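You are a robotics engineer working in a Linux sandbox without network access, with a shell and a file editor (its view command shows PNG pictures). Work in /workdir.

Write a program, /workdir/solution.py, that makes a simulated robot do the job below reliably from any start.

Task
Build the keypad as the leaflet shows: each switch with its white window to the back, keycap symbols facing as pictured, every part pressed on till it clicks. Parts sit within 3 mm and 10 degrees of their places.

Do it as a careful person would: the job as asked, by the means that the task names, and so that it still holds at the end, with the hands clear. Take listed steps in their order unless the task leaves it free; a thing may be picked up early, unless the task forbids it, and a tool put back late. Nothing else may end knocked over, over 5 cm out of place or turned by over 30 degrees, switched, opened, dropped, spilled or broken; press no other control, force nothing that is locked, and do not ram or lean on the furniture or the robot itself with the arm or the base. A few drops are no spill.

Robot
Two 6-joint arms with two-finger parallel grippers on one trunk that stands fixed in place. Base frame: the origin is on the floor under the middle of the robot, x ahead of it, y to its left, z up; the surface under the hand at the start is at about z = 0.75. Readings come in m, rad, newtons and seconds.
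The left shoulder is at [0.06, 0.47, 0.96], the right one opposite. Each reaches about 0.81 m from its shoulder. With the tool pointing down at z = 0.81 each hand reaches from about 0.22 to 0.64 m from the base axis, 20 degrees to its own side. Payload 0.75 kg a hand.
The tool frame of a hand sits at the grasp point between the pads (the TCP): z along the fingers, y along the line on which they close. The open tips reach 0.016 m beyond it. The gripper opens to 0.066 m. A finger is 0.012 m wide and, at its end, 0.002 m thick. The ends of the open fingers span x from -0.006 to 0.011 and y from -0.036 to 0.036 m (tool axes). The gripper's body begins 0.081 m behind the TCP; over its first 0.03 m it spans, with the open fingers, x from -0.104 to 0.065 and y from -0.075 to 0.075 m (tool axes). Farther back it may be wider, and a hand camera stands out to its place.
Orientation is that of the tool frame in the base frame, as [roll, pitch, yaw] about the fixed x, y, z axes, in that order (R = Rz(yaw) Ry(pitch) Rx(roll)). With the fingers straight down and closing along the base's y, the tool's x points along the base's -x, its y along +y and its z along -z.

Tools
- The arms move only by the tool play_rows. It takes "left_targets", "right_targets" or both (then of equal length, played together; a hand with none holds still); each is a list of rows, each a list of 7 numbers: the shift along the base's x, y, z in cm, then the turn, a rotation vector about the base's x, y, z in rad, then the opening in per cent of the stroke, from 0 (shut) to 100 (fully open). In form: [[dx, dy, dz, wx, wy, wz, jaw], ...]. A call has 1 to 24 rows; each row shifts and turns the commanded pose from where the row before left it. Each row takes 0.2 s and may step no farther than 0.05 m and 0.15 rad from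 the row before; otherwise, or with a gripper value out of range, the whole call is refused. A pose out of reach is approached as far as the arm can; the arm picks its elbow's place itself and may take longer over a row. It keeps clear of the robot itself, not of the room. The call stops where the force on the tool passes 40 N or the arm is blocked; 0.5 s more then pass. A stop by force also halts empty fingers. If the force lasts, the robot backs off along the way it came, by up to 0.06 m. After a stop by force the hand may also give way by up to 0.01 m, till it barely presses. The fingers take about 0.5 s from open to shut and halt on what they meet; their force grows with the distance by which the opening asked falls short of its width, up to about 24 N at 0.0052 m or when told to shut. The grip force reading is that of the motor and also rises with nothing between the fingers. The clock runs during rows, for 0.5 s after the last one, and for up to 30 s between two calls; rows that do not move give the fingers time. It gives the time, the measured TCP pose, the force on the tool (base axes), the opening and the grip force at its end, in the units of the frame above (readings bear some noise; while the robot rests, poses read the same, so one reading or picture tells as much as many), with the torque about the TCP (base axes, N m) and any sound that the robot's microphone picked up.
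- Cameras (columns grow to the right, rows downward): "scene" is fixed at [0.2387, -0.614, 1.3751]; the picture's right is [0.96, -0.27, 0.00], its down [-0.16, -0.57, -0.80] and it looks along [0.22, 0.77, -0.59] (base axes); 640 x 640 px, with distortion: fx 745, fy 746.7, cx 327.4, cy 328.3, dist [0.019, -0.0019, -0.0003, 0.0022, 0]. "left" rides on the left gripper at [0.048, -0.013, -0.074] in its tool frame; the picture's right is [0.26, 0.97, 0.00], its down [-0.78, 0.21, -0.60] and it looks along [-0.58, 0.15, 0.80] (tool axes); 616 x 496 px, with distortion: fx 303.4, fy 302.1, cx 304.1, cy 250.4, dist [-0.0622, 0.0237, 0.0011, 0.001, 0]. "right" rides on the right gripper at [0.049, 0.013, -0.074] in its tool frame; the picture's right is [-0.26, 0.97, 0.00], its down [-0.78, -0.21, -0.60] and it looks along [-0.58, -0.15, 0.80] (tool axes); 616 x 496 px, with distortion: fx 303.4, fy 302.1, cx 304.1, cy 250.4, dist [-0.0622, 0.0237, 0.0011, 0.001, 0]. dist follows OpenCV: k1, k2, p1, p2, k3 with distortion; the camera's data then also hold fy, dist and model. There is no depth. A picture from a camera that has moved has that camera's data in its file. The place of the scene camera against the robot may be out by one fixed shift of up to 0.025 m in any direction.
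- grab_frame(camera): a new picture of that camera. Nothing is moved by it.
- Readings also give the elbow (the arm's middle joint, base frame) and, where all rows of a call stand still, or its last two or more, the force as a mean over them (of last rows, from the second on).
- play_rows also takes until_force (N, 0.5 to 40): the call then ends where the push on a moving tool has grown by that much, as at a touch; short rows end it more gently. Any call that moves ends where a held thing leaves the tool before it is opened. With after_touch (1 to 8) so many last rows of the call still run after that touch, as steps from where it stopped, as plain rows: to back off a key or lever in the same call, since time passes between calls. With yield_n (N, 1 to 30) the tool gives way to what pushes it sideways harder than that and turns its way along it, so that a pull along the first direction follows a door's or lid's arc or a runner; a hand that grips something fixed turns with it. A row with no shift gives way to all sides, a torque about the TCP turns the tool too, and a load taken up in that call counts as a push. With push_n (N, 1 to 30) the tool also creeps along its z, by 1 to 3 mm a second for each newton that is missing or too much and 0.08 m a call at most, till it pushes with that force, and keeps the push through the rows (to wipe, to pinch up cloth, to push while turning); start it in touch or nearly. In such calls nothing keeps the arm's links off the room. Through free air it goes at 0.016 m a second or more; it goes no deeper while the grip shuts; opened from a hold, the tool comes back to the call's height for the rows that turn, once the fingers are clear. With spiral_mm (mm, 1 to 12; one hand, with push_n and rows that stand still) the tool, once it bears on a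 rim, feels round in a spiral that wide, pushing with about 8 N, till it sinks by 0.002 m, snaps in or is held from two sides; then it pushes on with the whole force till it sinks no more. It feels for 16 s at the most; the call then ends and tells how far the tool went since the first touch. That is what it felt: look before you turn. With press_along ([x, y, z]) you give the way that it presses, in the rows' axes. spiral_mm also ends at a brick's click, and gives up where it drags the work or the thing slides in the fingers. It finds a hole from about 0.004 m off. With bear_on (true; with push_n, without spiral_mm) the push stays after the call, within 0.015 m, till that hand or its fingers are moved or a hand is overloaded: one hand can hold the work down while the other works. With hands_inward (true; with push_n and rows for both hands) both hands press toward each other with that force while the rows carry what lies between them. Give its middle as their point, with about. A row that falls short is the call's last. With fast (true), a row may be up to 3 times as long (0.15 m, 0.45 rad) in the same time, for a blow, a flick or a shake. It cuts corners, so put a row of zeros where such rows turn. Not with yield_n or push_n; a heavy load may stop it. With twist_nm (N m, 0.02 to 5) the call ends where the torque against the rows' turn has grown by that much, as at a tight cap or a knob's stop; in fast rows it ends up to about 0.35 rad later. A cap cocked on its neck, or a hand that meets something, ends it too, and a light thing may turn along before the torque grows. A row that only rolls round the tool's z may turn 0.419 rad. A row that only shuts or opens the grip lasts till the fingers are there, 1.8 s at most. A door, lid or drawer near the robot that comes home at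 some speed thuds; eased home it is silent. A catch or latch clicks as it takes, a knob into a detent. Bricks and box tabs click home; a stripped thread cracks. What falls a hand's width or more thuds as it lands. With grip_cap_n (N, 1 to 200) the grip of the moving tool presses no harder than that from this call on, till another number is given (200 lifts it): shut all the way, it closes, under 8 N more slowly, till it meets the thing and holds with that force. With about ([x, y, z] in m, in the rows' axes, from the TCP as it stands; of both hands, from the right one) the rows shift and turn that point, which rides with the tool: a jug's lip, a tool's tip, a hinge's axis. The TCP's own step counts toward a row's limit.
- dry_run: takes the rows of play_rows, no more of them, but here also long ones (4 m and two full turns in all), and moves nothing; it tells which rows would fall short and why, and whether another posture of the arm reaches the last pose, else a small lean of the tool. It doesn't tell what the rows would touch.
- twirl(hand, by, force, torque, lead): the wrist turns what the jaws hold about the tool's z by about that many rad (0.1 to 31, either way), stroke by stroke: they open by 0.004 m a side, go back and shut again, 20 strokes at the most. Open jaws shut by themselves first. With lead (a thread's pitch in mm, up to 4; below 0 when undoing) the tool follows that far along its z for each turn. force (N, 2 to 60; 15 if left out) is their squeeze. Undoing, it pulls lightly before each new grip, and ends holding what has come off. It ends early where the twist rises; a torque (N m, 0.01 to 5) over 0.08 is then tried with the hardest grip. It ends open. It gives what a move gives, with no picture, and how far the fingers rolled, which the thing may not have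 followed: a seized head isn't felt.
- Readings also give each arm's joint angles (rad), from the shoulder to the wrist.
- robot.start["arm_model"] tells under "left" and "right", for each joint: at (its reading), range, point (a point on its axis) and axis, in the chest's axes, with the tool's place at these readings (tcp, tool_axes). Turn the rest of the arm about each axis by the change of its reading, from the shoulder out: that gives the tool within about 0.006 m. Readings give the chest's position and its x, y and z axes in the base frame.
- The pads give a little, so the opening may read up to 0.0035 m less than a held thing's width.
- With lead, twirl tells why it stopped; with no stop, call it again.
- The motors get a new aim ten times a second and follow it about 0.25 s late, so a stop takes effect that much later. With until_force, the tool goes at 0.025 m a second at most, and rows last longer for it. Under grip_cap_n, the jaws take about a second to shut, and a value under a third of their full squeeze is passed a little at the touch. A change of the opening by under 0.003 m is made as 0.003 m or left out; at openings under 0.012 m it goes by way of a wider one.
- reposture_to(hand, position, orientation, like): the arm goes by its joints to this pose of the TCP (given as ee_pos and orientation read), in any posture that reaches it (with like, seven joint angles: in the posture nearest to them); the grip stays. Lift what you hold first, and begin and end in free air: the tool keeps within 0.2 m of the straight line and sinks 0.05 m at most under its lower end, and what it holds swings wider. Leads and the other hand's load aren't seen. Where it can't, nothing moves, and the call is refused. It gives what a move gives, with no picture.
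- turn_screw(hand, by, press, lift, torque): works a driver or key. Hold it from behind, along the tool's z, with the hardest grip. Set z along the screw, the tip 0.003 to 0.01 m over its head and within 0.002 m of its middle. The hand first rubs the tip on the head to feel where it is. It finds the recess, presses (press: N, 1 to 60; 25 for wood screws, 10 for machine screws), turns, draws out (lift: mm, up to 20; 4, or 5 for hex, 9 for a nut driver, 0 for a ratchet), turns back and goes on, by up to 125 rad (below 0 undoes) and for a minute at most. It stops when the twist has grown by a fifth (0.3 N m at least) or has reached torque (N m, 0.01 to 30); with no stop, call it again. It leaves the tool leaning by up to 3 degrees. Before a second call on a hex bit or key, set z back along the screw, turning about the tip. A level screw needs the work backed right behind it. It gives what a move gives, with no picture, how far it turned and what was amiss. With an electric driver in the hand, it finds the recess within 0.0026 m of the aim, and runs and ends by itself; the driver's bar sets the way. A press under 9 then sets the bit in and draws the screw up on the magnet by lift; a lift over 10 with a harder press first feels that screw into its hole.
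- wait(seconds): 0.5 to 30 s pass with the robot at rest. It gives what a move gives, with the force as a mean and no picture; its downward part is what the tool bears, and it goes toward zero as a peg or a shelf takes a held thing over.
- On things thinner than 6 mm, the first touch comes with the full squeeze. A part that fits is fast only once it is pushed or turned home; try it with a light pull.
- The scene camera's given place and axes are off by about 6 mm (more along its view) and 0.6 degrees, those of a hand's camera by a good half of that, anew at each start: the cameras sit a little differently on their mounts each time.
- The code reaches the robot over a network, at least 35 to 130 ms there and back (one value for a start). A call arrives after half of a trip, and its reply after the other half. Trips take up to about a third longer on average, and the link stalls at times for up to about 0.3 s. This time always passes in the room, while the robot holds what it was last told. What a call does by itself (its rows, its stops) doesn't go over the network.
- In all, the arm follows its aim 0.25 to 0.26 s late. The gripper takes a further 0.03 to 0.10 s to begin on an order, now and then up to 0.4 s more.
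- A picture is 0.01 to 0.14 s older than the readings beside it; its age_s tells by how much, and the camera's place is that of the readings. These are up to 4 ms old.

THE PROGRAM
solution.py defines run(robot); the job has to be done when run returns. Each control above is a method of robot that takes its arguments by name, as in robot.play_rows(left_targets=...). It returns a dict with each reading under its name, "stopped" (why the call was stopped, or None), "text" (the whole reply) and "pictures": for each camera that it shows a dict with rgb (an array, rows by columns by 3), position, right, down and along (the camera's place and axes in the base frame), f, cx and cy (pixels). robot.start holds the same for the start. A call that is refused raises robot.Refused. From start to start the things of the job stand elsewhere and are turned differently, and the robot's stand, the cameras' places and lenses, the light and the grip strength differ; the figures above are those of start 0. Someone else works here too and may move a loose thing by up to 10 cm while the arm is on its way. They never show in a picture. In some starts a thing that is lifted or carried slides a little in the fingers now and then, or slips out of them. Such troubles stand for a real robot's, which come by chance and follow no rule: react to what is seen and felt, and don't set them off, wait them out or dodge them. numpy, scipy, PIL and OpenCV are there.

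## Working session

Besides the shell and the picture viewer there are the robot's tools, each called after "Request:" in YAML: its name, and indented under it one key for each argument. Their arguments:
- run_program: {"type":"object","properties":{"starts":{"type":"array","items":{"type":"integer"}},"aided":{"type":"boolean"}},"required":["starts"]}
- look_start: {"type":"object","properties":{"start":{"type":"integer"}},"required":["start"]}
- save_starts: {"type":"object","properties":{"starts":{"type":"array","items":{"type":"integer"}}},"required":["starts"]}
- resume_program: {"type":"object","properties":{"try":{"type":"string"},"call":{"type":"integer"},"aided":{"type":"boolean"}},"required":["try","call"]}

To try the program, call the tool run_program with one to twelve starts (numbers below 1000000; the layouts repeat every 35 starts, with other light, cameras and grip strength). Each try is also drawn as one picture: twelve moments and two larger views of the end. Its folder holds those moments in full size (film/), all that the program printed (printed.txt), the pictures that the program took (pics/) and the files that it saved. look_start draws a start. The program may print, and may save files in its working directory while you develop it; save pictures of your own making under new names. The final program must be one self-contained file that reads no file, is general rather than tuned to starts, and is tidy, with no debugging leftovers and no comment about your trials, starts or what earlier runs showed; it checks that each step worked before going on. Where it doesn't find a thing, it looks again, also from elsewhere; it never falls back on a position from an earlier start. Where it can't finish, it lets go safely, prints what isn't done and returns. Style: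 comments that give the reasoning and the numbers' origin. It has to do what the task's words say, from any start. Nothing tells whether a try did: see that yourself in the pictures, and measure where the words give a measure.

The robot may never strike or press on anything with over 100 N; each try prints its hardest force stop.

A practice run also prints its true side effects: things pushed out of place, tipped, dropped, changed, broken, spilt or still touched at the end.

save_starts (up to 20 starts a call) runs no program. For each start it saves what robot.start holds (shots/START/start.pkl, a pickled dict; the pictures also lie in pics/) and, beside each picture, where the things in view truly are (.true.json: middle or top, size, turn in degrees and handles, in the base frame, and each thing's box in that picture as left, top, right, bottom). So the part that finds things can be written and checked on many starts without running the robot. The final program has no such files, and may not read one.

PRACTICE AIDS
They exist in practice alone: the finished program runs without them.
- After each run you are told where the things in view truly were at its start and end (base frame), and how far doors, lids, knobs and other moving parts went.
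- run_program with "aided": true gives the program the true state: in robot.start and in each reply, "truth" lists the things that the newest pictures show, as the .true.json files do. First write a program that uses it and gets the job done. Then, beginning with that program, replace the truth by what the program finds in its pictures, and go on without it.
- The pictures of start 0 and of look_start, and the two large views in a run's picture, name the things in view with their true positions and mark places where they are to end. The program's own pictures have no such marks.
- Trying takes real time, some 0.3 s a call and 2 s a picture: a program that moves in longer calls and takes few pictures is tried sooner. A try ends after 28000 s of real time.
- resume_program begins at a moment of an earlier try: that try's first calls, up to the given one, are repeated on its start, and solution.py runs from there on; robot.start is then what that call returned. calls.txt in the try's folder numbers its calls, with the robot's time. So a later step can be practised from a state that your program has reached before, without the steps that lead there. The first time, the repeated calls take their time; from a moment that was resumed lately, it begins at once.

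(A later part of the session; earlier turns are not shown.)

```bash
cd /workdir; cat src/j_job*
```

```text
from i_plan import *  #DEV
def note(*words): pass  #DEV
# ----------------------------------------------------------------- the job

# Fingertip places and leans from which the left hand's camera sees all of its side.
SURVEY = [(0.32, 0.29, -15), (0.42, 0.28, 15), (0.41, 0.08, 15), (0.33, 0.05, -5),
          (0.27, 0.08, -18)]
SURVEY_HEIGHT = 0.22
# A fit to a useless picture may also break down in its numerics.
SETBACKS = (Trouble, Blocked, np.linalg.LinAlgError, cv2.error)


class Job:
    """Builds the keypad. One arm, the builder, sets all parts; the case and any part
    that it cannot take squarely are first ferried into its steady reach."""

    def __init__(self, robot):
        self.hands = [Hand(robot, side) for side in ("left", "right")]
        self.parts = part_list()
        self.case = Part("case", "case", case_shape(), 53.8)
        self.plan = Planner()
        self.plan.case, self.plan.loose = self.case, list(self.parts)
        self.out = list(self.hands)
        self.views, self.surveys, self.case_moves = [], 0, 0

    # ---- moving and looking

    def park(self, hand):
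        self.drive(hand, Pose([0.3, 0.5 * hand.sign, 1.0], pointing(0)))
        self.out.remove(hand)

    def drive(self, hand, goal, jaw=None):
        hand.go(*self.plan.way(hand, goal), jaw=jaw)
        if norm(goal.p - hand.pose.p) > 0.03:
            raise Trouble("the arm fell short")

    def travel(self, hand, goal, jaw=None):
        """The arms hold each other off, so only one is out over the table at a time."""
        for other in [other for other in self.out if other is not hand]:
            self.park(other)
        self.out = [hand]
        self.drive(hand, goal, None if hand.held else jaw)

    def look_at(self, place, distance, hand=None, anew=False):
        hands = [hand] if hand else self.hands
        options = [(self.plan.vantage(hand, place, distance, anew), hand) for hand in hands]
        (_, pose), hand = min(options, key=lambda o: o[0][0] + 0.7 * (o[1] not in self.out))
        self.travel(hand, pose, STROKE)
        view = hand.look(hand.frames)
        self.plan.table.note(Table.plan(view))
        return hand, view

    def survey(self):
        """Look the whole table over with both hands, each time from other places."""
        shift = 0.025 * np.array([np.sin(2 * self.surveys), np.sin(4.5 * self.surveys), 0])
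        self.surveys += 1
        self.views = []
        for hand in sorted(self.hands, key=lambda hand: hand not in self.out):
            views = []
            for x, y, lean in SURVEY:
                # The camera is toed in by 15 degrees.
                self.travel(hand, Pose(shift + [x, y * hand.sign, TABLE + SURVEY_HEIGHT],
                                       pointing(-15 * DEG * hand.sign, lean * DEG)), STROKE)
                views.append(hand.look())
            if not hand.calibrated:
                hand.calibrate(views)
                note("calibrated", hand.side, hand.gains * 100, [v.grain for v in views], hand.frames)  #DEV
            self.views += [(hand, view) for view in views]
        self.read_survey()

    def read_survey(self):
        views = [hand.place_view(view) for hand, view in self.views]
        self.plan.table = Table(views)
        taken = []
        for part in self.plan.loose:
            # The other parts have grey and black in them too; the knob comes last.
            part.leads = leads(views, part, self.plan.table, taken if part.hue is None else [])
            part.pose = Pose(part.leads[0]) if part.leads else None
            taken += part.leads[:1]
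        self.case.leads = case_leads(views, self.case, self.plan.table)
        note("survey", self)  #DEV

    def find(self, thing, hand=None):
        """Follow the leads till a close look shows the thing; when they run out, survey
        again. Gives the hand that saw it, and its view."""
        distance = 0.21 if thing is self.case else 0.16
        for attempt in range(4):
            for step in range(5):
                if not thing.leads:
                    break
                place = thing.leads.pop(0)
                score, pose, seer, view = self.spot(thing, place, distance, hand)
                if score < thing.clear and (step == 0 or score > thing.doubtful):
                    # Glare and shadows look different from another side.
                    score, pose, seer, view = best([
                        (score, pose, seer, view), self.spot(thing, place, distance + 0.03, hand, True)])
                if score < thing.doubtful:
                    continue
                if norm((pose.p - place)[:2]) < 0.04:
                    thing.pose, thing.leads = pose, [pose.p]
                    return seer, view
                thing.leads.insert(0, pose.p)
                thing.missed = []
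            if attempt < 3:
                self.survey()
        raise Trouble(f"the {thing.name} is not to be seen")

    def spot(self, thing, place, distance, hand, anew=False):
        """Look for the thing as far from place as it may have been moved. Gives its
        score and pose, the hand that looked, and the view."""
        hand, view = self.look_at(place, distance, hand, anew)
        score, pose = self.search(view, thing, place, 0.12)
        note("spot", thing, score, pose)  #DEV
        return score, pose, hand, view

    def search(self, view, thing, place, radius):
        if thing is self.case:
            return find_case(view, thing, place, radius)
        seen = sightings(view, thing, self.plan.table)
        places = [other for _, other in seen if norm(other - place) < radius][:3]
        if all(norm(other - place) > 0.012 for other in places):
            places.append(place)
        # What shows against the case may have fallen on it.
        raised = [view.on_level(view.project(other), TABLE + CASE_HEIGHT + 0.01) for other in places]
        places += [other for other in raised if self.plan.case_height(other[None]).any()]
        return best(recognise(view, thing, other) for other in places)

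    def track(self, view, thing):
        """Refine the thing's pose from a closer view; gives the score."""
        score, pose = (follow_case if thing is self.case else follow)(view, thing)
        if score < thing.doubtful:
            # From another posture of the arm, a thing may seem 3 cm away.
            note("lost", thing, score)  #DEV
            score, pose = self.search(view, thing, thing.pose.p, 0.04)
        note("track", thing, score, pose)  #DEV
        if score < thing.doubtful or norm(pose.p - thing.pose.p) > 0.05:
            raise Trouble(f"the {thing.name} is no longer there")
        thing.pose, thing.leads = pose, [pose.p]
        return score

    # ---- taking and setting down

    def sight(self, view, thing, R, final):
        """Track the thing; gives the score, and the tool axes turned along with it."""
        before = thing.pose.R
        score = self.track(view, thing)
        tip = swing(before[:, 2], thing.pose.R[:, 2])
        spin = 0 if thing.kind == "knob" else Pose(R=(rot(tip) @ before).T @ thing.pose.R).yaw
        if norm(tip) > 30 * DEG or final and abs(spin) > 45 * DEG:
            raise Trouble(f"the {thing.name} lies otherwise than it seemed")
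        if thing.pose.tilt < 10 * DEG:
            return score, rot_z(wrap(4 * spin) / 4) @ rot(final * swing(R[:, 2], -UP)) @ R
        return score, rot(final * (tip + spin * before[:, 2]) / 2) @ R

    @staticmethod
    def sound_floor(hand, part, view):
        """Feel with the open fingers for what the part stands on, and move the part along
        the line of sight to that height. A greater difference is the edge of a rack."""
        ends = np.vstack([finger_section(side, hand.width, 0) for side in (1, -1)]) * MM
        start, floor = hand.pose, part.floor(part.pose)
        way = start.R[:, 2]
        hand.touch(start.moved(way * (floor - start(ends)[:, 2].min()) / way[2]), way, (0, 4, 8))
        # The pads stand 0.6 mm proud of the fingers' drawn ends.
        error = hand.pose(ends)[:, 2].min() - 0.6 * MM - floor
        note("floor", error * 1000, hand.force)  #DEV
        if abs(error) < 5 * MM:
            part.pose.p = view.on_level(view.project(part.pose.p), part.pose.p[2] + error)

    def take(self, hand, thing, R, final=False):
        """Close in on the thing with these tool axes, looking twice, and grip it."""
        thing.missed.append(R[:, 1])
        # A hand that is rolled sideways has one finger close to the table.
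        width = max(thing.width, thing.across(R[:, 1]) - 2 * MM)
        jaw = min(width + (0.016 if abs(R[2, 1]) < 0.2 else 0.01), STROKE)
        gap = thing.top + DEPTH[thing.kind] + 0.006
        self.travel(hand, backed(self.plan.hold(thing, R), STANDOFF), jaw + 0.012)
        far_score, R = self.sight(hand.look(hand.frames), thing, R, final)
        far = thing.pose.p
        hand.go(backed(self.plan.hold(thing, R), gap), stride=0.01)
        view = hand.look(hand.frames)
        score, R = self.sight(view, thing, R, final)
        # Distance is judged from size; the clearer of the two views counts more.
        thing.pose.p += (ramp(far_score - score, 0.1, 0.5)
                         * (view.beside(view.project(thing.pose.p), far) - thing.pose.p))
        goal = self.plan.hold(thing, R)
        if norm(np.cross(goal.p - hand.pose.p, R[:, 2])) > 2.5 * MM:
            hand.go(backed(goal, gap), stride=0.006)
        for _ in range(2):
            hand.go(backed(goal, 3 * MM), stride=0.005, jaw=jaw)
            if hand.pose.p[2] < goal.p[2] + 8 * MM:
                break
        else:
            raise Trouble(f"a finger lands on something beside the {thing.name}")
        if final:
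            self.sound_floor(hand, thing, view)
            goal = self.plan.hold(thing, R)
            hand.go(backed(goal, 3 * MM), stride=0.003)
        if R[2, 2] < -0.99:
            hand.reach(goal, 1 * MM, 0.6 * MM)
        else:
            hand.go(goal, stride=0.003)
            if 1.5 * MM < norm(goal.p - hand.pose.p) and not hand.bears():
                hand.go(goal, stride=0.003)
        if norm(hand.pose.p - goal.p) > 4.5 * MM:
            raise Trouble(f"the fingers do not get to the {thing.name}")
        at = hand.pose  #DEV
        hand.grip(0)
        note("gripped", thing, hand.width * 1000, (at.p - goal.p) * 1000)  #DEV
        # Askew, a square part is held by its corners; by its stem, a switch reads 3 mm.
        least = 0.7 * thing.width if final or thing is self.case else 7 * MM
        if not least < hand.width < 1.5 * thing.width:
            raise Trouble(f"the {thing.name} was not gripped")
        hand.held_width = hand.width
        hand.held, hand.held_at = thing, hand.pose.inv() @ thing.pose
        hand.held_at.p[1] = 0
        hand.go(hand.pose.moved(0.03 * UP), stride=0.015)
        self.check_grip(hand)
        thing.missed.pop()

    @staticmethod
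    def check_grip(hand):
        if not hand.holds():
            raise Trouble(f"the {hand.held.name} slipped out")

    def set_down(self, hand, place, R):
        thing = hand.held
        lying = Pose(R=R) @ hand.held_at
        goal = Pose(place - lying.p + (lying.p[2] - thing.floor(lying)) * UP, R)
        self.plan.shunned.append(place)
        self.travel(hand, goal.moved(0.035 * UP))
        self.check_grip(hand)
        hand.go(goal.moved(0.01 * UP), stride=0.01)
        hand.touch(goal, -UP, (-2, 2, 6, 10, 14))
        note("set down", thing, (hand.pose.p - goal.p) * 1000, hand.force, (hand.pose @ hand.held_at).tilt / DEG)  #DEV
        if hand.pose.p[2] > goal.p[2] + 0.012:
            raise Trouble(f"the {thing.name} does not get down to the table")
        self.plan.shunned.pop()
        self.let_go(hand)
        thing.missed = []

    def let_go(self, hand):
        """Take the load off, open a little and draw the fingers out the way they point."""
        if hand.held:
            hand.held.pose = hand.pose @ hand.held_at
            hand.held.leads = [hand.held.pose.p]
        hand.held = None
        hand.play([hand.q + SAG])
        hand.grip(hand.width + 0.009)
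        hand.go(backed(hand.pose, 0.012), hand.pose.moved(0.03 * UP - 0.012 * hand.pose.R[:, 2]),
                stride=0.008)

    def ferry(self, thing, cost, hand, R, place, final):
        note("ferry", thing, cost, hand, R, place, final)  #DEV
        if cost > 50:
            raise Trouble(f"no safe way to move the {thing.name}")
        self.take(hand, thing, R)
        self.set_down(hand, place, final)

    def put_aside(self, hand):
        """Stand what the hand holds on a place that a fresh look shows to be bare."""
        def berth():
            thing, spots = hand.held, self.plan.spots(hand.held)
            options = [self.plan.berth(hand, thing, spots, lean) for lean in LEANS]
            options = [(cost + self.plan.tilt_cost(thing, Pose(R=R @ hand.held_at.R).tilt), place, R)
                       for cost, place, R in options if place is not None]
            if not options:
                raise Trouble("no bare place")
            return min(options, key=lambda option: option[0])[1:]

        hand.held.placed = False
        hand.play([hand.q + SAG])
        hand.go(hand.pose.moved(0.025 * UP), stride=0.008)
        self.look_at(berth()[0], 0.2, hand)
        self.set_down(hand, *berth())

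    def recover(self):
        """After a setback: empty the hand without dropping anything, and lift it clear."""
        for hand in list(self.out):
            for _ in range(4):
                try:
                    if hand.holds() and not hand.clicked:
                        self.put_aside(hand)
                    else:
                        self.let_go(hand)
                    break
                except SETBACKS as setback:
                    print("While recovering:", setback)

    def persist(self, step, *things):
        """Try a step till it works, a dozen times at most."""
        for _ in range(12):
            try:
                step(*things)
                return True
            except SETBACKS as setback:
                print("Setback:", setback)
                note("SETBACK", setback)  #DEV
                self.recover()
        return False

    # ---- building

    def prepare(self):
        """Survey, level both hands on the case, and choose the builder."""
        self.survey()
        for hand in sorted(self.hands, key=lambda hand: hand not in self.out):
            _, view = self.find(self.case, hand)
            self.case.pose = hand.level(view, self.case.pose)
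            note("level", hand.side, hand.lean / DEG, hand.rise * 1000)  #DEV
        self.read_survey()
        self.case.leads.insert(0, self.case.pose.p)
        costs = []
        for hand in self.hands:
            self.plan.builder = hand
            costs.append(min(self.plan.bench_cost(hand, self.case.pose),
                             self.plan.ferry(self.hands, self.case)[0] + 1)
                         + sum(hand.span(part.pose.p) > 0.62 for part in self.parts if part.pose) / 2)
        self.plan.builder = self.hands[np.argmin(costs)]
        note("builder", np.array(costs))  #DEV

    def ready_case(self):
        """Have the case lie flat where the builder is steady, as far as there is room."""
        builder, before = self.plan.builder, self.case.pose
        for _ in range(4):
            near = builder.span(self.case.pose.p) < 0.6
            hand, view = self.find(self.case, builder if near else None)
            # A tilt that shows on two bare places in turn is the hand's own.
            if self.case.pose.tilt < 6 * DEG * min(self.case_moves, 2):
                self.case.pose, self.case_moves = hand.level(view, self.case.pose), 0
                note("level", hand.side, hand.lean / DEG, hand.rise * 1000)  #DEV
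            # Where it has already been built on, it lies flat.
            settled = self.case.fitted and norm((self.case.pose.p - before.p)[:2]) < 0.015
            propped = self.case.pose.tilt > 6 * DEG and not settled
            here = self.plan.bench_cost(builder, self.case.pose) + 20 * propped
            if here < 1.5:
                return
            move = self.plan.ferry(self.hands, self.case)
            if here < min(move[0] + 1, 15):
                return
            self.ferry(self.case, *move)
            self.case_moves += 1
        raise Trouble("no good place for the case")

    def gauge(self, part):
        """The held part's pose against its seat, both fitted in one picture, so that
        the arm's errors drop out."""
        hand = self.plan.builder
        self.check_grip(hand)
        view = hand.look(hand.frames)
        score, pose = in_hand(view, part, hand.held_at, hand.sign)
        note("in hand", part, score, view, pose)  #DEV
        # Against the case, which has no colour either, the knob scores less. Glare or shade
        # can take a part's colour away at this place every time, so two alarms are enough.
        if score < (0.4 if part.kind == "knob" else 0.6) * part.doubtful and part.alarms < 2:
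            part.alarms += 1
            raise Trouble(f"the {part.name} has turned in the fingers")
        hand.held_at = view.hand.inv() @ pose
        if part.kind == "switch" and hand.held_at.p[2] < -4.3 * MM:
            raise Trouble(f"the {part.name} has slid up between the fingers")
        view.covers[-1] = silhouette(view, part.shape, pose)
        self.track(view, self.case)
        offset = self.case.pose.inv() @ pose
        offset.p[:2] -= part.seat.p[:2]
        note("gauge", part, offset, hand.force)  #DEV
        return offset

    def over_seat(self, part, height):
        seat = self.case.pose @ Pose(np.r_[part.seat.p[:2], height])
        return seat @ self.plan.builder.held_at.inv()

    def line_up(self, part):
        """Bring the held part square over its seat, 5 mm above the rim."""
        hand = self.plan.builder
        for _ in range(4):
            hand.go(self.over_seat(part, part.rim + 5 * MM), stride=0.008)
            offset = self.gauge(part)
            if norm(offset.p[:2]) < 4 * MM and offset.tilt < 2.5 * DEG:
                return

    def land(self, rim):
        """Lower the fingertips on to this pose, so that they bear with 2 or 3 N; a harder
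        push would drag the case. Gives the joints' aim."""
        hand = self.plan.builder
        miss = rim.minus(hand.pose)
        hover = hand.q + hand.joint_step(miss[:3], miss[5]) + SAG
        dip = np.eye(6)[1] * (BAND[1] + 3.5 * MM / hand.span(rim.p))
        hand.play([hover + dip / 2, hover + dip, hover + dip])
        return hover + dip

    def sound_rim(self, knob):
        """Black between black fingers, the knob hardly shows how far it is from the camera.
        So it is landed on the shaft beside its hole, where its height is known."""
        hand = self.plan.builder
        aside = 5 * MM * self.case.pose.R[:, 1]
        hand.nudge(self.over_seat(knob, knob.rim + 4 * MM).moved(aside), stride=0.004)
        self.land(self.over_seat(knob, knob.rim - 1 * MM).moved(aside))
        error = knob.rim - self.gauge(knob).p[2]
        note("rim", error * 1000)  #DEV
        sight = hand.held_at.p - hand.camera.p
        hand.held_at.p -= sight * error / sight[2]
        hand.nudge(self.over_seat(knob, knob.rim + 8 * MM), stride=0.004)
        self.line_up(knob)

    def feel_in(self, part, depth):
        """Land the part and stir it till it sinks by depth, since the arm wanders by a
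        millimetre, more than the fit allows. Gives how far it was felt to sink."""
        hand = self.plan.builder
        rim = self.over_seat(part, part.rim)
        rest = self.land(rim)
        for radius in (3, 4, 5, 4, 0):
            miss = rim.p - hand.pose.p
            note("landed", -self.case.pose.R.T @ miss * 1000, hand.force)  #DEV
            if miss[2] > depth or not radius:
                break
            rest = rest + hand.joint_step([miss[0] / 2, miss[1] / 2, 0])
            sizes = np.interp(range(12), [-1, 1, 8, 11], [0, radius * MM, radius * MM, 0])
            hand.play([rest + hand.joint_step(rot_z(k * np.pi / 3)[:, 0] * size)
                       for k, size in enumerate(sizes)])
        return miss[2]

    def press(self, most):
        """Press down, harder step by step, till something clicks (parts take 13 to 19 N)
        or the force reads most."""
        hand = self.plan.builder
        rest, last = hand.aim.copy(), 0
        # Up to 8 N of what it reads before the push are friction.
        for force in np.arange(14, 31, 4) - np.clip(hand.force[2] - 8, 0, 8):
            if hand.clicked or hand.force[2] > most:
                break
            hand.play([rest + hand.load(f) for f in np.linspace(last, force, 4)])
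            note("press", force, hand.force, hand.pose.p * 1000, "SNAP" * hand.clicked)  #DEV
            last = force
        hand.play([rest + hand.load(last / 2), rest])

    def above(self, part, height):
        """The fingertips' pose that high over the seated part, closing from front to back."""
        hand = self.plan.builder
        place = self.case.pose(part.seat.p + (part.top + height) * UP)
        return min((Pose(place, pointing(self.case.pose.yaw + turn)) for turn in (0, np.pi)),
                   key=lambda pose: self.plan.risk(hand, pose) + norm(pose.minus(hand.pose)[3:]) / 3)

    def inspect(self, part):
        """Whether the part stands square in its seat. Glare can wash it out, so the
        second look is from another side."""
        hand = self.plan.builder
        self.travel(hand, self.above(part, 0.025), 0.05)
        for anew in (False, True):
            place = self.case.pose(part.seat.p)
            view = self.look_at(place, 0.15, hand, anew)[1] if anew else hand.look(hand.frames)
            self.track(view, self.case)
            score, offset = at_seat(view, part, self.case.pose)
            note("inspect", part, score, offset)  #DEV
            part.pose = self.case.pose @ part.seat @ offset
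            part.leads = [part.pose.p]
            if (score > 0.7 * part.doubtful and norm(offset.p[:2]) < 3 * MM and offset.tilt < 15 * DEG
                    and (part.kind == "knob" or abs(offset.yaw) < 10 * DEG)):
                return True
        return False

    def press_home(self, part):
        """Press on a part that stands loose in its seat, with the shut fingertips."""
        hand = self.plan.builder
        self.travel(hand, self.above(part, 0.016), 0)
        hand.reach(self.above(part, 5 * MM), 0.8 * MM, 1.5 * MM)
        hand.nudge(self.above(part, -2 * MM), stride=0.003, free=False)
        self.press(28)
        hand.go(hand.pose.moved(0.025 * UP), stride=0.01)

    def insert(self, part):
        """Set the held part into its seat and let go of it."""
        hand = self.plan.builder
        if part.kind == "knob":
            # Any turn of the knob will do, so the wrist takes the easier one.
            R = min((pointing(self.case.pose.yaw + turn) for turn in (0, np.pi)),
                    key=lambda R: abs(hand.joints(Pose(self.case.pose.p, R))[5]))
            hand.held_at.R = R.T @ rot_z(self.case.pose.yaw)
        self.travel(hand, self.over_seat(part, part.rim + 0.04))
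        self.gauge(part)
        # Should it leave the fingers from here on, it may well have dropped into its seat.
        part.placed, part.presses = True, 0
        for attempt in range(4):
            self.line_up(part)
            if part.kind == "knob":
                self.sound_rim(part)
            # The rim's height is known to half a millimetre, so a first sinking may be none.
            felt = self.feel_in(part, part.sink + attempt * 0.6 * MM)
            offset = self.gauge(part)
            seen, start, stands = part.rim - offset.p[2], hand.pose.p[2], False
            # An offset that stays the same try after try is rather the picture's error.
            centred = norm(offset.p[:2]) < (1.5 + 0.5 * attempt) * MM
            if part.kind == "switch":
                # It is pressed home afterwards: the fingertips meet the case 1.5 mm too early.
                stands = seen > 1 * MM or felt > 2.2 * MM
            elif centred and (part.kind == "cap" or seen > 0.4 * MM):
                self.press(20)
                # The grip may slide down the knob; once on its shaft, it stands by itself.
                stands = part.kind == "knob" and start - hand.pose.p[2] > 5 * MM
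            if stands or hand.clicked:
                return self.let_go(hand)
            hand.nudge(self.over_seat(part, part.rim + 8 * MM), stride=0.004)
        raise Trouble(f"the {part.name} does not go in")

    def fetch(self, part):
        """Get the part into the builder's hand, the right way round for its seat."""
        for attempt in range(5):
            self.find(part)
            R = self.plan.final_grasp(part, 3 + 2 * attempt)
            if R is not None:
                return self.take(self.plan.builder, part, R, final=True)
            self.ferry(part, *self.plan.ferry(self.hands, part))
        raise Trouble(f"the {part.name} does not come to hand")

    def install(self, part):
        """A part that has clicked is fast and is never taken anew: that would lift the case."""
        hand = self.plan.builder
        if part.placed or hand.clicked:
            self.find(self.case, hand)
        else:
            self.ready_case()
            self.fetch(part)
            self.insert(part)
        while self.inspect(part):
            if hand.clicked:
                return
            # What two presses do not send home is cocked on the rim, and is set in anew.
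            part.presses += 1
            if part.presses > 2:
                break
            self.press_home(part)
        part.placed = False
        raise Trouble(f"the {part.name} is not seen to be home")

    def build(self):
        if not self.persist(self.prepare):
            return
        for part in self.parts:
            self.plan.builder.clicked = False
            if not self.persist(self.install, part):
                return
            self.case.fitted.append(part)
            self.plan.loose.remove(part)
            note("SEATED", part)  #DEV

    def finish(self):
        for hand in list(self.out):
            self.persist(self.park, hand)
        missing = [part.name for part in self.parts if part not in self.case.fitted]
        print("Not done: " + ", ".join(missing) if missing else "The keypad is built.")


def run(robot):
    job = Job(robot)
    job.build()
    job.finish()
```

```bash
cd /workdir; cat src/header.txt src/a_geometry.py src/b_arm.py src/g_robot.py src/e_hand.py
```

```text
"""Builds the three-key keypad: three switches, three keycaps, then the knob.

The arms are soft and their readings are some degrees off, while the parts fit
to a fraction of a millimetre. So everything is steered by the hand cameras:
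drawn models of the case and the parts are fitted to the pictures, a held part is
measured against its seat in one and the same picture, and the last millimetre is
found by touch. A part counts as done when it has clicked and is seen in its seat.
"""
import copy
import itertools
import re

import cv2
import numpy as np
from scipy.spatial.transform import Rotation

MM = 0.001
DEG = np.pi / 180
TABLE = 0.75
UP = np.array([0.0, 0.0, 1.0])


# ---------------------------------------------------------------- geometry

def rot(vector):
    return cv2.Rodrigues(np.asarray(vector, float))[0]


def rot_x(angle):
    return rot([angle, 0, 0])


def rot_y(angle):
    return rot([0, angle, 0])


def rot_z(angle):
    return rot([0, 0, angle])


def rotvec(matrix):
    return Rotation.from_matrix(matrix).as_rotvec()


def norm(vector):
    return float(np.linalg.norm(vector))


def wrap(angle):
    return (angle + np.pi) % (2 * np.pi) - np.pi


def swing(a, b):
    """The shortest turn, as a rotation vector, from unit vector a to b."""
    axis = np.cross(a, b)
    return axis * np.arctan2(norm(axis), a @ b) / max(norm(axis), 1e-12)


class Pose:
    """A rigid frame; a @ b chains frames, a(points) carries points."""

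    def __init__(self, p=(0, 0, 0), R=np.eye(3)):
        self.p = np.array(p, float)
        self.R = np.array(R, float)

    def __matmul__(self, other):
        return Pose(self(other.p), self.R @ other.R)

    def __call__(self, points):
        return np.asarray(points) @ self.R.T + self.p

    def inv(self):
        return Pose(-self.R.T @ self.p, self.R.T)

    def moved(self, shift, turn=(0, 0, 0)):
        """Shifted, and turned about its own origin, in the parent's axes."""
        return Pose(self.p + shift, rot(turn) @ self.R)

    def minus(self, other):
        """The shift and turn for which other.moved() gives this frame."""
        return np.r_[self.p - other.p, rotvec(self.R @ other.R.T)]

    @property
    def yaw(self):
        return np.arctan2(self.R[1, 0] - self.R[0, 1], self.R[0, 0] + self.R[1, 1])

    @property
    def tilt(self):
        return np.arccos(np.clip(self.R[2, 2], -1, 1))


DOWN = np.diag([-1.0, 1.0, -1.0])


def pointing(yaw, lean=0.0, roll=0.0):
    """Tool axes with the camera looking toward yaw and the fingers leant that way."""
    return rot_z(yaw) @ rot_y(-lean) @ rot_x(roll) @ DOWN


from a_geometry import *  #DEV
# -------------------------------------------------------------------- arms

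# Link lengths, from robot.start["arm_model"] turned back to zero readings.
UPPER_ARM = np.array([0.05955, 0.0, 0.3])
FOREARM = 0.3
WRIST_TO_TCP = 0.1998
STROKE = 0.066
# A joint rests short of its aim by its sag, and by a band of friction on the
# side it came from (rad, measured with slow sweeps of each joint).
SAG = np.array([0, -20, -8, 0, 2, 0]) * 1e-3
BAND = np.array([3.5, 9, 4.5, 1, 1.5, 2]) * 1e-3
# Stiffness of shoulder and elbow (N m/rad): motor torque against aim error.
SHOULDER_STIFFNESS, ELBOW_STIFFNESS = 140.0, 370.0


class Blocked(Exception):
    """A move cannot be made, or met something on its way."""


class Arm:
    """One arm, steered joint by joint so that sag and friction can be allowed for."""

    def __init__(self, robot, side):
        self.robot, self.side = robot, side
        self.sign = 1 if side == "left" else -1
        self.shoulder = np.array([0.06, 0.47 * self.sign, 0.96])
        self.jaw = 100.0
        self.clicked = False
        self.take(robot.start)
        self.aim = self.q + SAG

    def forward(self, q):
        upper = rot_z(-self.sign * q[0]) @ rot_y(q[1])
        fore = upper @ rot_y(q[2])
        R = fore @ rot_z(-self.sign * q[3]) @ rot_y(q[4]) @ rot_z(-self.sign * q[5])
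        return Pose(self.shoulder + upper @ UPPER_ARM + fore[:, 2] * FOREARM
                    + R[:, 2] * WRIST_TO_TCP, R)

    def joints(self, pose):
        """Elbow-up solution; a pose out of reach gives a straight arm."""
        wrist = pose.p - WRIST_TO_TCP * pose.R[:, 2] - self.shoulder
        heading = np.arctan2(wrist[1], wrist[0])
        upper, crank = norm(UPPER_ARM), np.arctan2(UPPER_ARM[0], UPPER_ARM[2])
        bend = np.arccos(np.clip((wrist @ wrist - upper ** 2 - FOREARM ** 2)
                                 / (2 * upper * FOREARM), -1, 1))
        rise = (np.arctan2(norm(wrist[:2]), wrist[2])
                - np.arctan2(FOREARM * np.sin(bend), upper + FOREARM * np.cos(bend)))
        M = (rot_z(heading) @ rot_y(rise + bend)).T @ pose.R
        return np.array([-self.sign * heading, rise - crank, bend + crank,
                         -self.sign * np.arctan2(M[1, 2], M[0, 2]),
                         np.arccos(np.clip(M[2, 2], -1, 1)),
                         -self.sign * np.arctan2(M[2, 1], -M[2, 0])])

    @staticmethod
    def slack(q):
        """How far (rad) the posture is from a straight elbow or wrist, or a joint's end."""
        return min(q[2] - 0.38, 2.6 - q[2], q[4] - 0.2, 2.15 - q[4], 3.0 - abs(q[5]),
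                   1.9 - abs(q[3]), 1.2 - q[1], 2.0 - abs(q[0]))

    def take(self, reply):
        turn = Rotation.from_euler("xyz", reply[self.side + "_orientation"])
        self.read = Pose(reply[self.side + "_ee_pos"], turn.as_matrix())
        self.q = self.joints(self.read)
        self.width = reply[self.side + "_grip_width"]
        self.force = np.array(reply[self.side + "_force"])

    def play(self, aims):
        """Send joint aims, one a row; longer steps are split to fit the row limits."""
        while aims:
            rows, served, last = [], [], self.forward(self.aim)
            for i, aim in enumerate(aims):
                pose = self.forward(aim)
                step = pose.minus(last)
                count = int(max(norm(step[:3]) / 0.048, norm(step[3:]) / 0.148)) + 1
                if rows and len(rows) + count > 24:
                    break
                rows += [np.r_[step[:3] * 100 / count, step[3:] / count, self.jaw].tolist()] * count
                served += [i + 1] * count
                last, self.aim = pose, np.array(aim)
            reply = self.robot.play_rows(**{self.side + "_targets": rows})
            self.take(reply)
            if hasattr(self, "trace"): self.trace(rows, reply)  #DEV
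            self.listen(reply)
            # A stop, or a row out of reach, ends the call and leaves the aim where the arm is.
            short = re.search(r"out of reach.*?row (\d+)", reply["text"])
            if short or reply["stopped"]:
                self.aim = self.q + SAG
            if reply["stopped"]:
                raise Blocked(reply["stopped"])
            aims = aims[served[int(short[1]) - 1 if short else -1]:]

    def route(self, start, goal, stride):
        """Postures from start to goal: an arc about the shoulder, with the wrist
        rolled the way round that keeps it inside its range."""
        def coordinates(q):
            pose = self.forward(q)
            arm = pose.p - self.shoulder
            lean = swing(-UP, pose.R[:, 2])
            yaw = Pose(R=rot(-lean) @ pose.R @ DOWN).yaw
            near = self.sign * (q[5] + q[3] * np.cos(q[4]) - q[0])
            return np.r_[np.arctan2(arm[1], arm[0]), norm(arm[:2]), arm[2], lean,
                         near + wrap(yaw - near)]

        a, b = coordinates(start), coordinates(goal)
        length = norm([(b[0] - a[0]) * max(a[1], b[1]), b[1] - a[1], b[2] - a[2]])
        count = int(max(length / stride, norm(b[3:] - a[3:]) / 0.135)) + 1
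        path = []
        for t in np.arange(1, count + 1) / count:
            c = a + t * (b - a)
            place = self.shoulder + [c[1] * np.cos(c[0]), c[1] * np.sin(c[0]), c[2]]
            path.append(self.joints(Pose(place, rot(c[3:6]) @ rot_z(c[6]) @ DOWN)))
        return path

    def move(self, *poses, stride=0.03, jaw=None, free=True):
        """Go through poses as the motors read them. A free move also corrects the
        aim by what was missed; one that may end in contact must not."""
        aims, here = [], self.q
        for pose in poses:
            goal = self.joints(pose)
            if self.slack(goal) < -0.06 and norm(pose.p - self.read.p) > 0.05:
                raise Blocked("out of reach")
            path = self.route(here, goal, stride)
            for i, q in enumerate(path):
                ahead = q - (path[i - 3] if i >= 3 else here)
                aims.append(q + SAG + BAND * np.clip(ahead / 0.002, -1, 1))
            here = goal
        if jaw is not None:
            self.jaw = min(100.0, 100 * jaw / STROKE)
        # After a long step the arm needs one more row to come to rest.
        self.play(aims + aims[-1:] * (stride > 0.02))
        if free:
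            # Aims scatter by about 2.5 mrad, so half of a small miss is chance.
            miss = np.clip(self.q - here, -0.02, 0.02)
            self.aim += miss - np.clip(miss / 2, -0.0025, 0.0025)

    def bears(self):
        """Whether the tool leans on something; friction alone reads up to about 10 N."""
        return self.force[2] > 14

    def listen(self, reply):
        sounds = [line for line in reply["text"].splitlines() if line.startswith("heard")]
        self.clicked |= any("snap" in sound or "click" in sound for sound in sounds)

    def grip(self, opening):
        self.jaw = min(100.0, 100 * opening / STROKE)
        self.play([self.aim] * 2)

    def load(self, newtons):
        """The change of aim that presses straight down; shifting the aim down
        instead would tip the stiff wrist and drag the work sideways."""
        arm = norm((self.read.p - self.shoulder)[:2])
        elbow = (rot_y(self.q[1]) @ UPPER_ARM)[0]
        return newtons * np.array([0, arm / SHOULDER_STIFFNESS,
                                   (arm - elbow) / ELBOW_STIFFNESS, 0, 0, 0])


from f_parts import *  #DEV
from b_arm import *  #DEV
# ---------------------------------------------------- an arm with its camera


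class Hand(Arm):
    """An arm that is told where its fingertips should truly be.

    The hand leans up to 7 degrees from its reading. That lean stays nearly the
    same when seen from the shoulder, so it is learnt once and turned with the arm."""

    def __init__(self, robot, side):
        super().__init__(robot, side)
        self.lean, self.rise = np.zeros(3), 0.0
        self.camera_in_tool = self.read.inv() @ View(robot.start["pictures"][side]).pose
        self.camera = TIPS_IN_TOOL.inv() @ self.camera_in_tool
        self.gains, self.frames = np.ones(3), 1
        self.calibrated = False
        self.held, self.held_at, self.held_width = None, None, 0.0

    def heading(self, place):
        return rot_z(np.arctan2(*(place - self.shoulder)[1::-1]))

    def span(self, place):
        return np.linalg.norm((place - self.shoulder)[..., :2], axis=-1)

    def height_error(self, lean, axis):
        """Most of the lean is in the wrist, so it lifts or lowers a slanting tool as if
        about a point 0.14 behind it (fitted to the heights at which things were seen)."""
        return (self.rise + 0.14 * np.cross(lean, axis)[2]) * UP

    def truly(self, read):
        lean = self.heading(read.p) @ self.lean
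        return read.moved(self.height_error(lean, read.R[:, 2]), lean) @ TIPS_IN_TOOL

    def as_read(self, pose):
        tool = pose @ TIPS_IN_TOOL.inv()
        lean = self.heading(tool.p) @ self.lean
        return tool.moved(-self.height_error(lean, rot(-lean) @ tool.R[:, 2]), -lean)

    @property
    def pose(self):
        return self.truly(self.read)

    def holds(self):
        return self.held is not None and self.width > 0.65 * self.held_width

    def room(self, pose):
        return self.slack(self.joints(self.as_read(pose)))

    def way(self, poses):
        """The postures by which go() passes through poses."""
        stops = [self.q] + [self.joints(self.as_read(pose)) for pose in poses]
        return [q for a, b in zip(stops, stops[1:]) for q in self.route(a, b, 0.03)]

    def go(self, *poses, **how):
        self.move(*[self.as_read(pose) for pose in poses], **how)

    def joint_step(self, shift, yaw=0.0):
        """The change of posture for a move of a few millimetres. The waist and elbow
        stick and then jump, so they rest; the wrist aims the tips, at 0.3 degrees a mm."""
        joints, rows = [1, 3, 4, 5], [0, 1, 2, 5]
        here = self.truly(self.forward(self.q))
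        J = np.array([self.truly(self.forward(self.q + 1e-4 * np.eye(6)[j])).minus(here)
                      for j in joints]).T / 1e-4
        step = np.zeros(6)
        step[joints] = np.linalg.solve(J[rows], np.r_[shift, yaw])
        return step

    def nudge(self, pose, **how):
        miss = pose.minus(self.pose)
        self.move(self.forward(self.q + self.joint_step(miss[:3], miss[5])), **how)

    def reach(self, pose, within=0.6 * MM, height=1.0 * MM):
        """Repeat short moves till the fingertips are near their place. They come
        from above, since the shoulder jumps by millimetres when it turns back."""
        for _ in range(6):
            miss = pose.minus(self.pose)
            if self.bears():
                break
            if norm(miss[:2]) > 5 * MM or norm(miss[3:5]) > 2.5 * DEG:
                self.go(pose.moved(min(max(-miss[2], 0), 3 * MM) * UP), stride=0.006)
            elif abs(miss[2]) > height:
                self.nudge(pose.moved(0.5 * height * UP), stride=0.004)
            elif norm(miss[:2]) > within or abs(miss[5]) > 1.5 * DEG:
                self.nudge(pose.moved(-miss[2] * UP), stride=0.004)
            else:
                break

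    def touch(self, pose, way, depths):
        """Go to each of these depths (mm) beyond pose till the tool stays behind. In most
        postures the arm then bears with some 10 N, too little to tell from friction."""
        for depth in depths:
            goal = pose.moved(depth * MM * way)
            self.go(goal, stride=0.003, free=False)
            if self.pose.p[2] - goal.p[2] > 2.5 * MM or self.bears():
                return

    def place_view(self, view):
        view.hand = self.truly(view.read)
        view.pose = view.hand @ self.camera
        view.covers = finger_covers(view, view.hand, view.width)
        if view.load:
            view.covers.append(silhouette(view, view.load[0], view.hand @ view.load[1]))
        return view

    def look(self, frames=1):
        """A picture; the mean of several frames has less grain."""
        replies = [self.robot.grab_frame(camera=self.side) for _ in range(frames)]
        for reply in replies:
            self.listen(reply)
        pictures = [reply["pictures"][self.side] for reply in replies]
        rgb = np.mean([picture["rgb"] for picture in pictures], 0) * self.gains
        view = View(dict(pictures[-1], rgb=rgb))
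        view.read, view.width = view.pose @ self.camera_in_tool.inv(), self.width
        view.load = self.held and (self.held.shape, self.held_at)
        self.read, self.q = view.read, self.joints(view.read)
        self.place_view(view)
        if hasattr(self, "saw"): self.saw(self, view, pictures[-1], replies[-1].get("truth"))  #DEV
        return view

    def calibrate(self, views):
        """Learn the camera's mount, colour cast and grain from views of the table. In
        the mean of pictures from several places only the fingers stay sharp."""
        blend = copy.copy(views[0])
        blend.image = np.mean([view.image for view in views], 0)
        hand = find_fingers(blend, blend.hand, blend.width)
        self.camera = hand.inv() @ blend.pose
        spots = np.array(list(itertools.product(np.arange(0.28, 0.5, 0.01),
                                                np.arange(-0.1, 0.25, 0.01), [TABLE])))
        wood = np.vstack([view.sample(view.project(spots)[None])[0][view.shows(spots)]
                          for view in map(self.place_view, views)]) + 1
        self.gains = WOOD_RGB / np.median(wood / wood.mean(1, keepdims=True), 0) / WOOD_RGB.mean()
        for view in views:
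            view.image *= self.gains
        self.frames = int(np.clip(np.median([view.grain for view in views]) / 0.55, 1, 3))
        self.calibrated = True

    def level(self, view, case):
        """Learn the lean and height error from the case, which lies level on the table."""
        before = view.pose.inv() @ case
        self.lean = self.lean + self.heading(view.read.p).T @ swing(case.R[:, 2], UP)
        self.rise += TABLE + CASE_HEIGHT - (self.place_view(view).pose @ before).p[2]
        return self.place_view(view).pose @ before
from d_vision import *  #DEV
# ------------------------------------------------------- the camera's mount

# The hand's frame has the tool's axes, with its origin between the very ends of
# the fingers. A finger is a wedge; these are its corners at the end and 31 mm
# behind it (mm from the gripping face), fitted to pictures of both hands.
FINGER_END = np.array([[5, 1.7, 0], [-5, 1.7, 0], [-5, 0, 0], [5, 0, 0]], float)
FINGER_BACK = np.array([[11.1, 15.4, -31], [-16, 15.4, -31], [-16, 3, -31], [11.1, 3, -31]])
TIPS_IN_TOOL = Pose([0.0025, 0, 0.016])


def finger_section(side, width, back):
    """The corners of the finger on that side (+1, -1), back mm behind its end."""
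    corners = FINGER_END + (FINGER_BACK - FINGER_END) * back / 31 + [0, width / 2 / MM, 0]
    return (corners * [1, side, 1])[::side]


def finger_shapes(width):
    return [(Shape().block(finger_section(side, width, 31), finger_section(side, width, 0),
                           DARK, plain=True)
             .block(finger_section(side, width, 37), finger_section(side, width, 31),
                    VAGUE, plain=True), Pose()) for side in (1, -1)]


def finger_covers(view, hand, width):
    """The outlines of both fingers in the picture, run on to beyond its edge."""
    covers = []
    for side in (1, -1):
        corners = np.vstack([finger_section(side, width, back) for back in (0, 20, 40, 55)])
        pixels = view.project(hand(corners * MM))
        lowest = pixels[pixels[:, 1].argmax()]
        pixels = np.vstack([pixels, lowest + [side * 40, 300], lowest + [side * 900, 300]])
        covers.append(cv2.convexHull(pixels.astype(np.float32))[:, 0])
    return covers


def find_fingers(view, hand, width):
    """Where the hand is against its camera, which sits up to a centimetre off on
    its mount: the shift with the most dark inside and light outside, then edges."""
    shapes = finger_shapes(width)
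    line = Outline(view, [(shape, hand) for shape, _ in shapes], [])
    steps = np.arange(-13, 14) * MM
    shifts = np.array(list(itertools.product(steps, steps[4:-4], steps))) @ hand.R.T
    pixels = view.project(line.points[::3] + shifts[:, None])
    outside, inside = (np.log(view.sample(pixels + k * line.normals[::3]).mean(2).clip(0) + 10)
                       for k in (2.5, -2.5))
    contrast = np.clip(outside - inside, -0.3, 0.3).mean(1)
    fits = []
    for _ in range(5):
        best = shifts[contrast.argmax()]
        contrast[np.linalg.norm(shifts - best, axis=1) < 3.5 * MM] = -1
        fits.append(fit(view, shapes, hand.moved(best), [5 * MM] * 3 + [0.3 * DEG] * 3,
                        hand, (3, 1.5, 1), []))
    return max(fits, key=lambda result: result[1])[0]
```

```bash
cd /workdir; cat dev/o.sh dev/tr.sh dev/k.sh dev/watch.py dev/wrapper.py; ls runs | tail -20
```

```text
#!/bin/bash
# o.sh RUN from to : compact out.txt between views
awk -v a=$2 -v b=$3 '{v=substr($2,2)+0} v>=a && v<=b' runs/$1*/out.txt | grep -v "${4:-zzz}" | sed -E 's/ +/ /g; s/\[ /[/g; s/^[0-9]+s //; s/ switch/S/; s/ cap/C/; s/ F \[.*//' | cut -c1-140
#!/bin/bash
# tr.sh RUN from to : trace between two views
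awk -v a=$2 -v b=$3 '/^[0-9]+s v/{v=substr($2,2)+0} v>=a && v<=b' runs/$1*/trace.txt | grep -v "track case\|spot case${4:+\\|$4}" | sed -E 's/ +/ /g; s/\[ /[/g; s/^[0-9]+s //; s/ switch/S/; s/ cap/C/; s/ aim-q \[[^]]*\]//' | cut -c1-${5:-125}
#!/bin/bash
# k.sh RUN from to : key lines only
bash dev/o.sh $1 ${2:-0} ${3:-999} "landed\|gauge\|track case\|in hand\|spot case\|press\|calibrated${4:+\\|$4}" | sed -E 's/ \(the readings.*//; s/; the commanded.*//; s/stopped in row [0-9]+ \([a-z]+ hand\): //'
"""Development wrapper: runs the job with logs (out.txt, trace.txt, log.pkl)."""
import sys,os,time,pickle,traceback; sys.path.insert(0,'/workdir/src'); sys.path.insert(0,'/workdir/dev')
import j_job
from j_job import *
np.set_printoptions(precision=1,suppress=True,linewidth=200)
def nm(n): return n.replace('key switch','switch').replace('keycap','cap').replace('volume ','').replace('keypad ','')
class Watch:
    def __init__(s,robot):
        s.T={}; s.log=[]; s.f=open('out.txt','w'); s.tf=open('trace.txt','w'); s.t=0; s.calls=0
        s.truth(robot.start.get('truth')); j_job.note=s.note
        w=s
        def trace(h,rows,r):
            w.t=r['t']; print('   #',h.side[0],len(rows),np.sum(rows,0)[:3]*10,'->',h.pose.p*1000,'F',h.force,'w',round(h.width*1000,1),'aim-q',(h.aim-h.q)*1000,(r["stopped"] or "")[:80],[l[:150] for l in r["text"].splitlines() if "reach" in l or "short" in l] or "",[l for l in r['text'].splitlines() if l.startswith('heard')] or '',file=w.tf,flush=True)
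        Arm.trace=trace
        Hand.saw=staticmethod(s.saw)
    def truth(s,t):
        if t: s.T.update({nm(x['name']):x for x in t})
    def saw(s,h,v,pic,truth):
        s.truth(truth)
        png=cv2.imencode('.png',np.clip(np.round(v.rgb),0,255).astype('uint8'))[1]
        if len(s.log)>=12: s.flush(s.log[-12])
        s.log.append(dict(pic,rgb=None,png=png,truth=dict(s.T),width=v.width,side=h.side,view=v,gains=h.gains,notes=[],held=h.held and h.held.name,held_at=h.held_at and Pose(h.held_at.p,h.held_at.R)))
    def rel(s,p):
        if p.name not in s.T or 'case' not in s.T: return ''
        c=s.T['case']; t=s.T[p.name]; c=Pose(c['centre'],rot_z(c['yaw']*DEG))
        return f"TRUE {(c.inv()(np.array(t['centre']))*1000-[0,0,5]-p.seat.p*1000*[1,1,0])} y{wrap(t['yaw']*DEG-c.yaw)/DEG:.0f} T{t['tilt']}"
    def err(s,p,pose):
        if pose is None: return 'none'
        o=f"{pose.p*1000} y{pose.yaw/DEG:.0f} T{pose.tilt/DEG:.0f}"
        t=s.T.get(p.name)
        if t: o+=f" ERR {(pose.p-t['centre'])*1000-[0,0,5*(p.kind=='case')]} y{wrap(pose.yaw-t['yaw']*DEG)/DEG:.0f} T{t['tilt']}"
        return o
    def note(s,what,*a):
        def yl(R): return f"y{np.arctan2(-R[0,1],R[1,1])/DEG:.0f}/l{np.arcsin(-R[2,0])/DEG:.0f}"
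        if what in('spot','track'):
            s.log[-1]['notes'].append((what,a[0].name,a[1],a[2],a[0].pose)); a=(a[0].name,round(a[1],2),s.err(a[0],a[2]))
        elif what=='in hand':
            s.log[-1]['notes'].append((what,a[0].name,a[1],a[3],None)); r=a[2].hand.inv()@a[3]
            a=(a[0].name,round(a[1],2),r.p*1000,rotvec(r.R@DOWN)[:2]/DEG if abs(wrap(Pose(R=r.R@DOWN).yaw))<1.6 else rotvec(r.R@pointing(np.pi))[:2]/DEG)
        elif what=='gauge': a=(a[1].p*1000,rotvec(a[1].R)/DEG,s.rel(a[0]),'F',a[2])
        elif what=='inspect': a=(a[0].name,round(a[1],2),a[2].p*1000,rotvec(a[2].R)/DEG,s.rel(a[0]))
        elif what=='SEATED': a=(a[0].name,s.rel(a[0]))
        elif what=='ferry': a=(a[0].name,round(a[1],1))+((a[2].side,yl(a[3]),'->',a[4]*1000,yl(a[5])) if a[1]<1e9 else ())
        elif what=='survey':
            j=a[0]; t=j.plan.table; o=[f"leaflet {t.leaflet:.3f}"]
            for p in j.plan.loose+[j.case]:
                tr=s.T.get(p.name); o.append(p.name.replace(' switch','S').replace(' cap','C')+':'+','.join(f"{norm((l-tr['centre'])[:2])*1000:.0f}" if tr else str(l[:2]*1000) for l in p.leads))
            a=o; s.log[-1]['table']=dict(top=t.top,bare=t.bare.copy(),around=t.around.astype('f2'))
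        a=[x.name if isinstance(x,Part) else round(float(x),2) if isinstance(x,(float,np.floating)) else np.array(x) if isinstance(x,list) and x and isinstance(x[0],float) else x for x in a]
        for f in (s.f,s.tf): print(f"{s.t:.0f}s v{len(s.log)-1}",what,*a,file=f,flush=True)
    def flush(s,d):
        v=d.pop('view',None)
        if v: d.update(campose=v.pose,hand=v.hand,read=v.read,covers=v.covers)
    def done(s):
        import resource; s.note('MB',resource.getrusage(0).ru_maxrss//1024)
        for d in s.log: s.flush(d)
        pickle.dump(s.log,open('log.pkl','wb'))
def run(robot):
    w=Watch(robot)
    try: j_job.run(robot)
    except Exception: w.note('CRASH',traceback.format_exc()); print('CRASH',traceback.format_exc()[-200:])
    finally: w.done()
import sys; sys.path.insert(0,'/workdir/dev'); from watch import run
041_start44
041_start62
041_start70
042_start62
043_start138
043_start140
043_start141
043_start142
043_start143
043_start144
043_start145
043_start62
044_start62
045_start62
046_start141
046_start146
046_start147
046_start148
046_start149
046_start62
```

```bash
cd /workdir; grep -n "SETBACK\|ferry\|set down\|SEATED" runs/046_start146/out.txt | cut -c1-190; echo; grep -n "stopped\|force on" runs/046_start146/trace.txt | cut -c1-260
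```

```text
11:65s v12 ferry case 0.6 left y-110/l-0 -> [450. 350. 750.] y30/l-0
15:88s v14 set down case [-3.1  1.2  0.3] [-4.9  0.7 10. ] 2.43
19:97s v16 ferry blue switch 0.7 left y131/l-15 -> [350. 120. 750.] y-60/l-15
23:120s v18 set down blue switch [ 0.5 -0.1  0.7] [-6.   8.3  7.8] 0.14
45:164s v26 SEATED blue switch TRUE [ 0.3 -0.   1. ] y1 T0
68:211s v35 SEATED orange switch TRUE [0.1 0.3 1. ] y-1 T0
89:265s v44 SETBACK stopped in row 4 (left hand): the force on the tool passed its limit at 40 N (the readings are from after the stop); the commanded pose is now the measured one
93:274s v46 SEATED purple switch TRUE [-0.1  0.   1. ] y0 T0
96:289s v48 ferry yellow cap 1.0 right y31/l15 -> [360. 110. 750.] y60/l27
99:296s v50 SETBACK the fingers do not get to the yellow cap
103:327s v53 ferry yellow cap 2.7 right y-149/l-27 -> [360. 110. 750.] y-150/l-27
104:329s v53 SETBACK stopped in row 2 (right hand): the force on the tool passed its limit at 40 N (the readings are from after the stop); the commanded pose is now the measured one
107:363s v55 ferry yellow cap 3.4 right y91/l27 -> [360. 110. 750.] y60/l27
111:374s v57 SETBACK stopped in row 3 (right hand): the held thing left the tool; the commanded pose is now the measured one
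116:404s v61 ferry yellow cap 1.2 right y81/l35 -> [360. 110. 750.] y60/l35
120:420s v63 set down yellow cap [0.5 2.5 3.9] [-2.2 -5.7  6.9] 1.07
143:475s v70 SEATED yellow cap TRUE [ 0.3 -0.7 12. ] y0 T0
166:513s v79 SEATED green cap TRUE [ 0.1 -0.  12. ] y0 T0
169:521s v81 ferry red cap 1.4 right y80/l27 -> [360.  60. 750.] y60/l27
173:550s v83 set down red cap [-1.5  2.   3.3] [-2.9 -3.4  7.1] 0.71
192:592s v90 SEATED red cap TRUE [-0.1  0.  12. ] y0 T0
195:599s v92 ferry knob 0.5 left y167/l-27 -> [370. 100. 750.] y-90/l-27
199:616s v94 set down knob [ 0.8 -1.5  4.8] [ 2.2 -2.2  2. ] 0.9
226:656s v103 SEATED knob TRUE [ 0.7 -0.4 10. ] y-106 T0

222:   # l 4 [ -9.3   3.1 -17.4] -> [447.3 349.5 779.3] F [-2.5 -0.7  0. ] w 0.0 aim-q [-2.  23.1  6.2 -6.   4.7  2.7] stopped in row 4 (left hand): the force on the tool passed its limit at 40 N (th  ['heard: snap']
223:265s v44 SETBACK stopped in row 4 (left hand): the force on the tool passed its limit at 40 N (the readings are from after the stop); the commanded pose is now the measured one
262:   # r 8 [-21.    0.9 -55.6] -> [ 592.6 -106.6  876.6] F [-1.  -2.  -4.8] w 65.9 aim-q [  -4.7 -316.5  936.9  -14.4 -912.  -415.4] stopped in row 2 (right hand): the force on the tool passed its limit at 40 N (t  
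263:329s v53 SETBACK stopped in row 2 (right hand): the force on the tool passed its limit at 40 N (the readings are from after the stop); the commanded pose is now the measured one
266:   # r 6 [-6.8 -3.3 43. ] -> [ 585.2 -112.3  891.8] F [10.8  7.  -0.4] w 53.8 aim-q [   1.9    6.5 -150.8    1.3   75.   -24.5] stopped in row 4 (right hand): the force on the tool passed its limit at 40 N (t  
269:   # r 6 [-8.7 -4.9 33. ] -> [ 577.2 -118.5  886.4] F [14.5 10.9 -0.8] w 63.2 aim-q [   2.6   -1.1 -173.2   -1.2  104.   -24.2] stopped in row 4 (right hand): the force on the tool passed its limit at 40 N (t  
272:   # r 6 [-8.2 -4.6 35.2] -> [ 566.1 -126.2  890.8] F [-4.4 -3.6 -1.6] w 65.9 aim-q [   2.1   -5.3 -139.8   -4.2   60.9  -12.6] stopped in row 5 (right hand): the force on the tool passed its limit at 40 N (t  
293:   # r 3 [ 5.3 -0.2 44.5] -> [ 577.8 -105.2  759.6] F [-15.   -8.4   3.9] w 0.0 aim-q [  0.3 -70.6 -18.6  -9.4  35.7  19. ] stopped in row 3 (right hand): the held thing left the tool; the commanded pose   
294:374s v57 SETBACK stopped in row 3 (right hand): the held thing left the tool; the commanded pose is now the measured one
```

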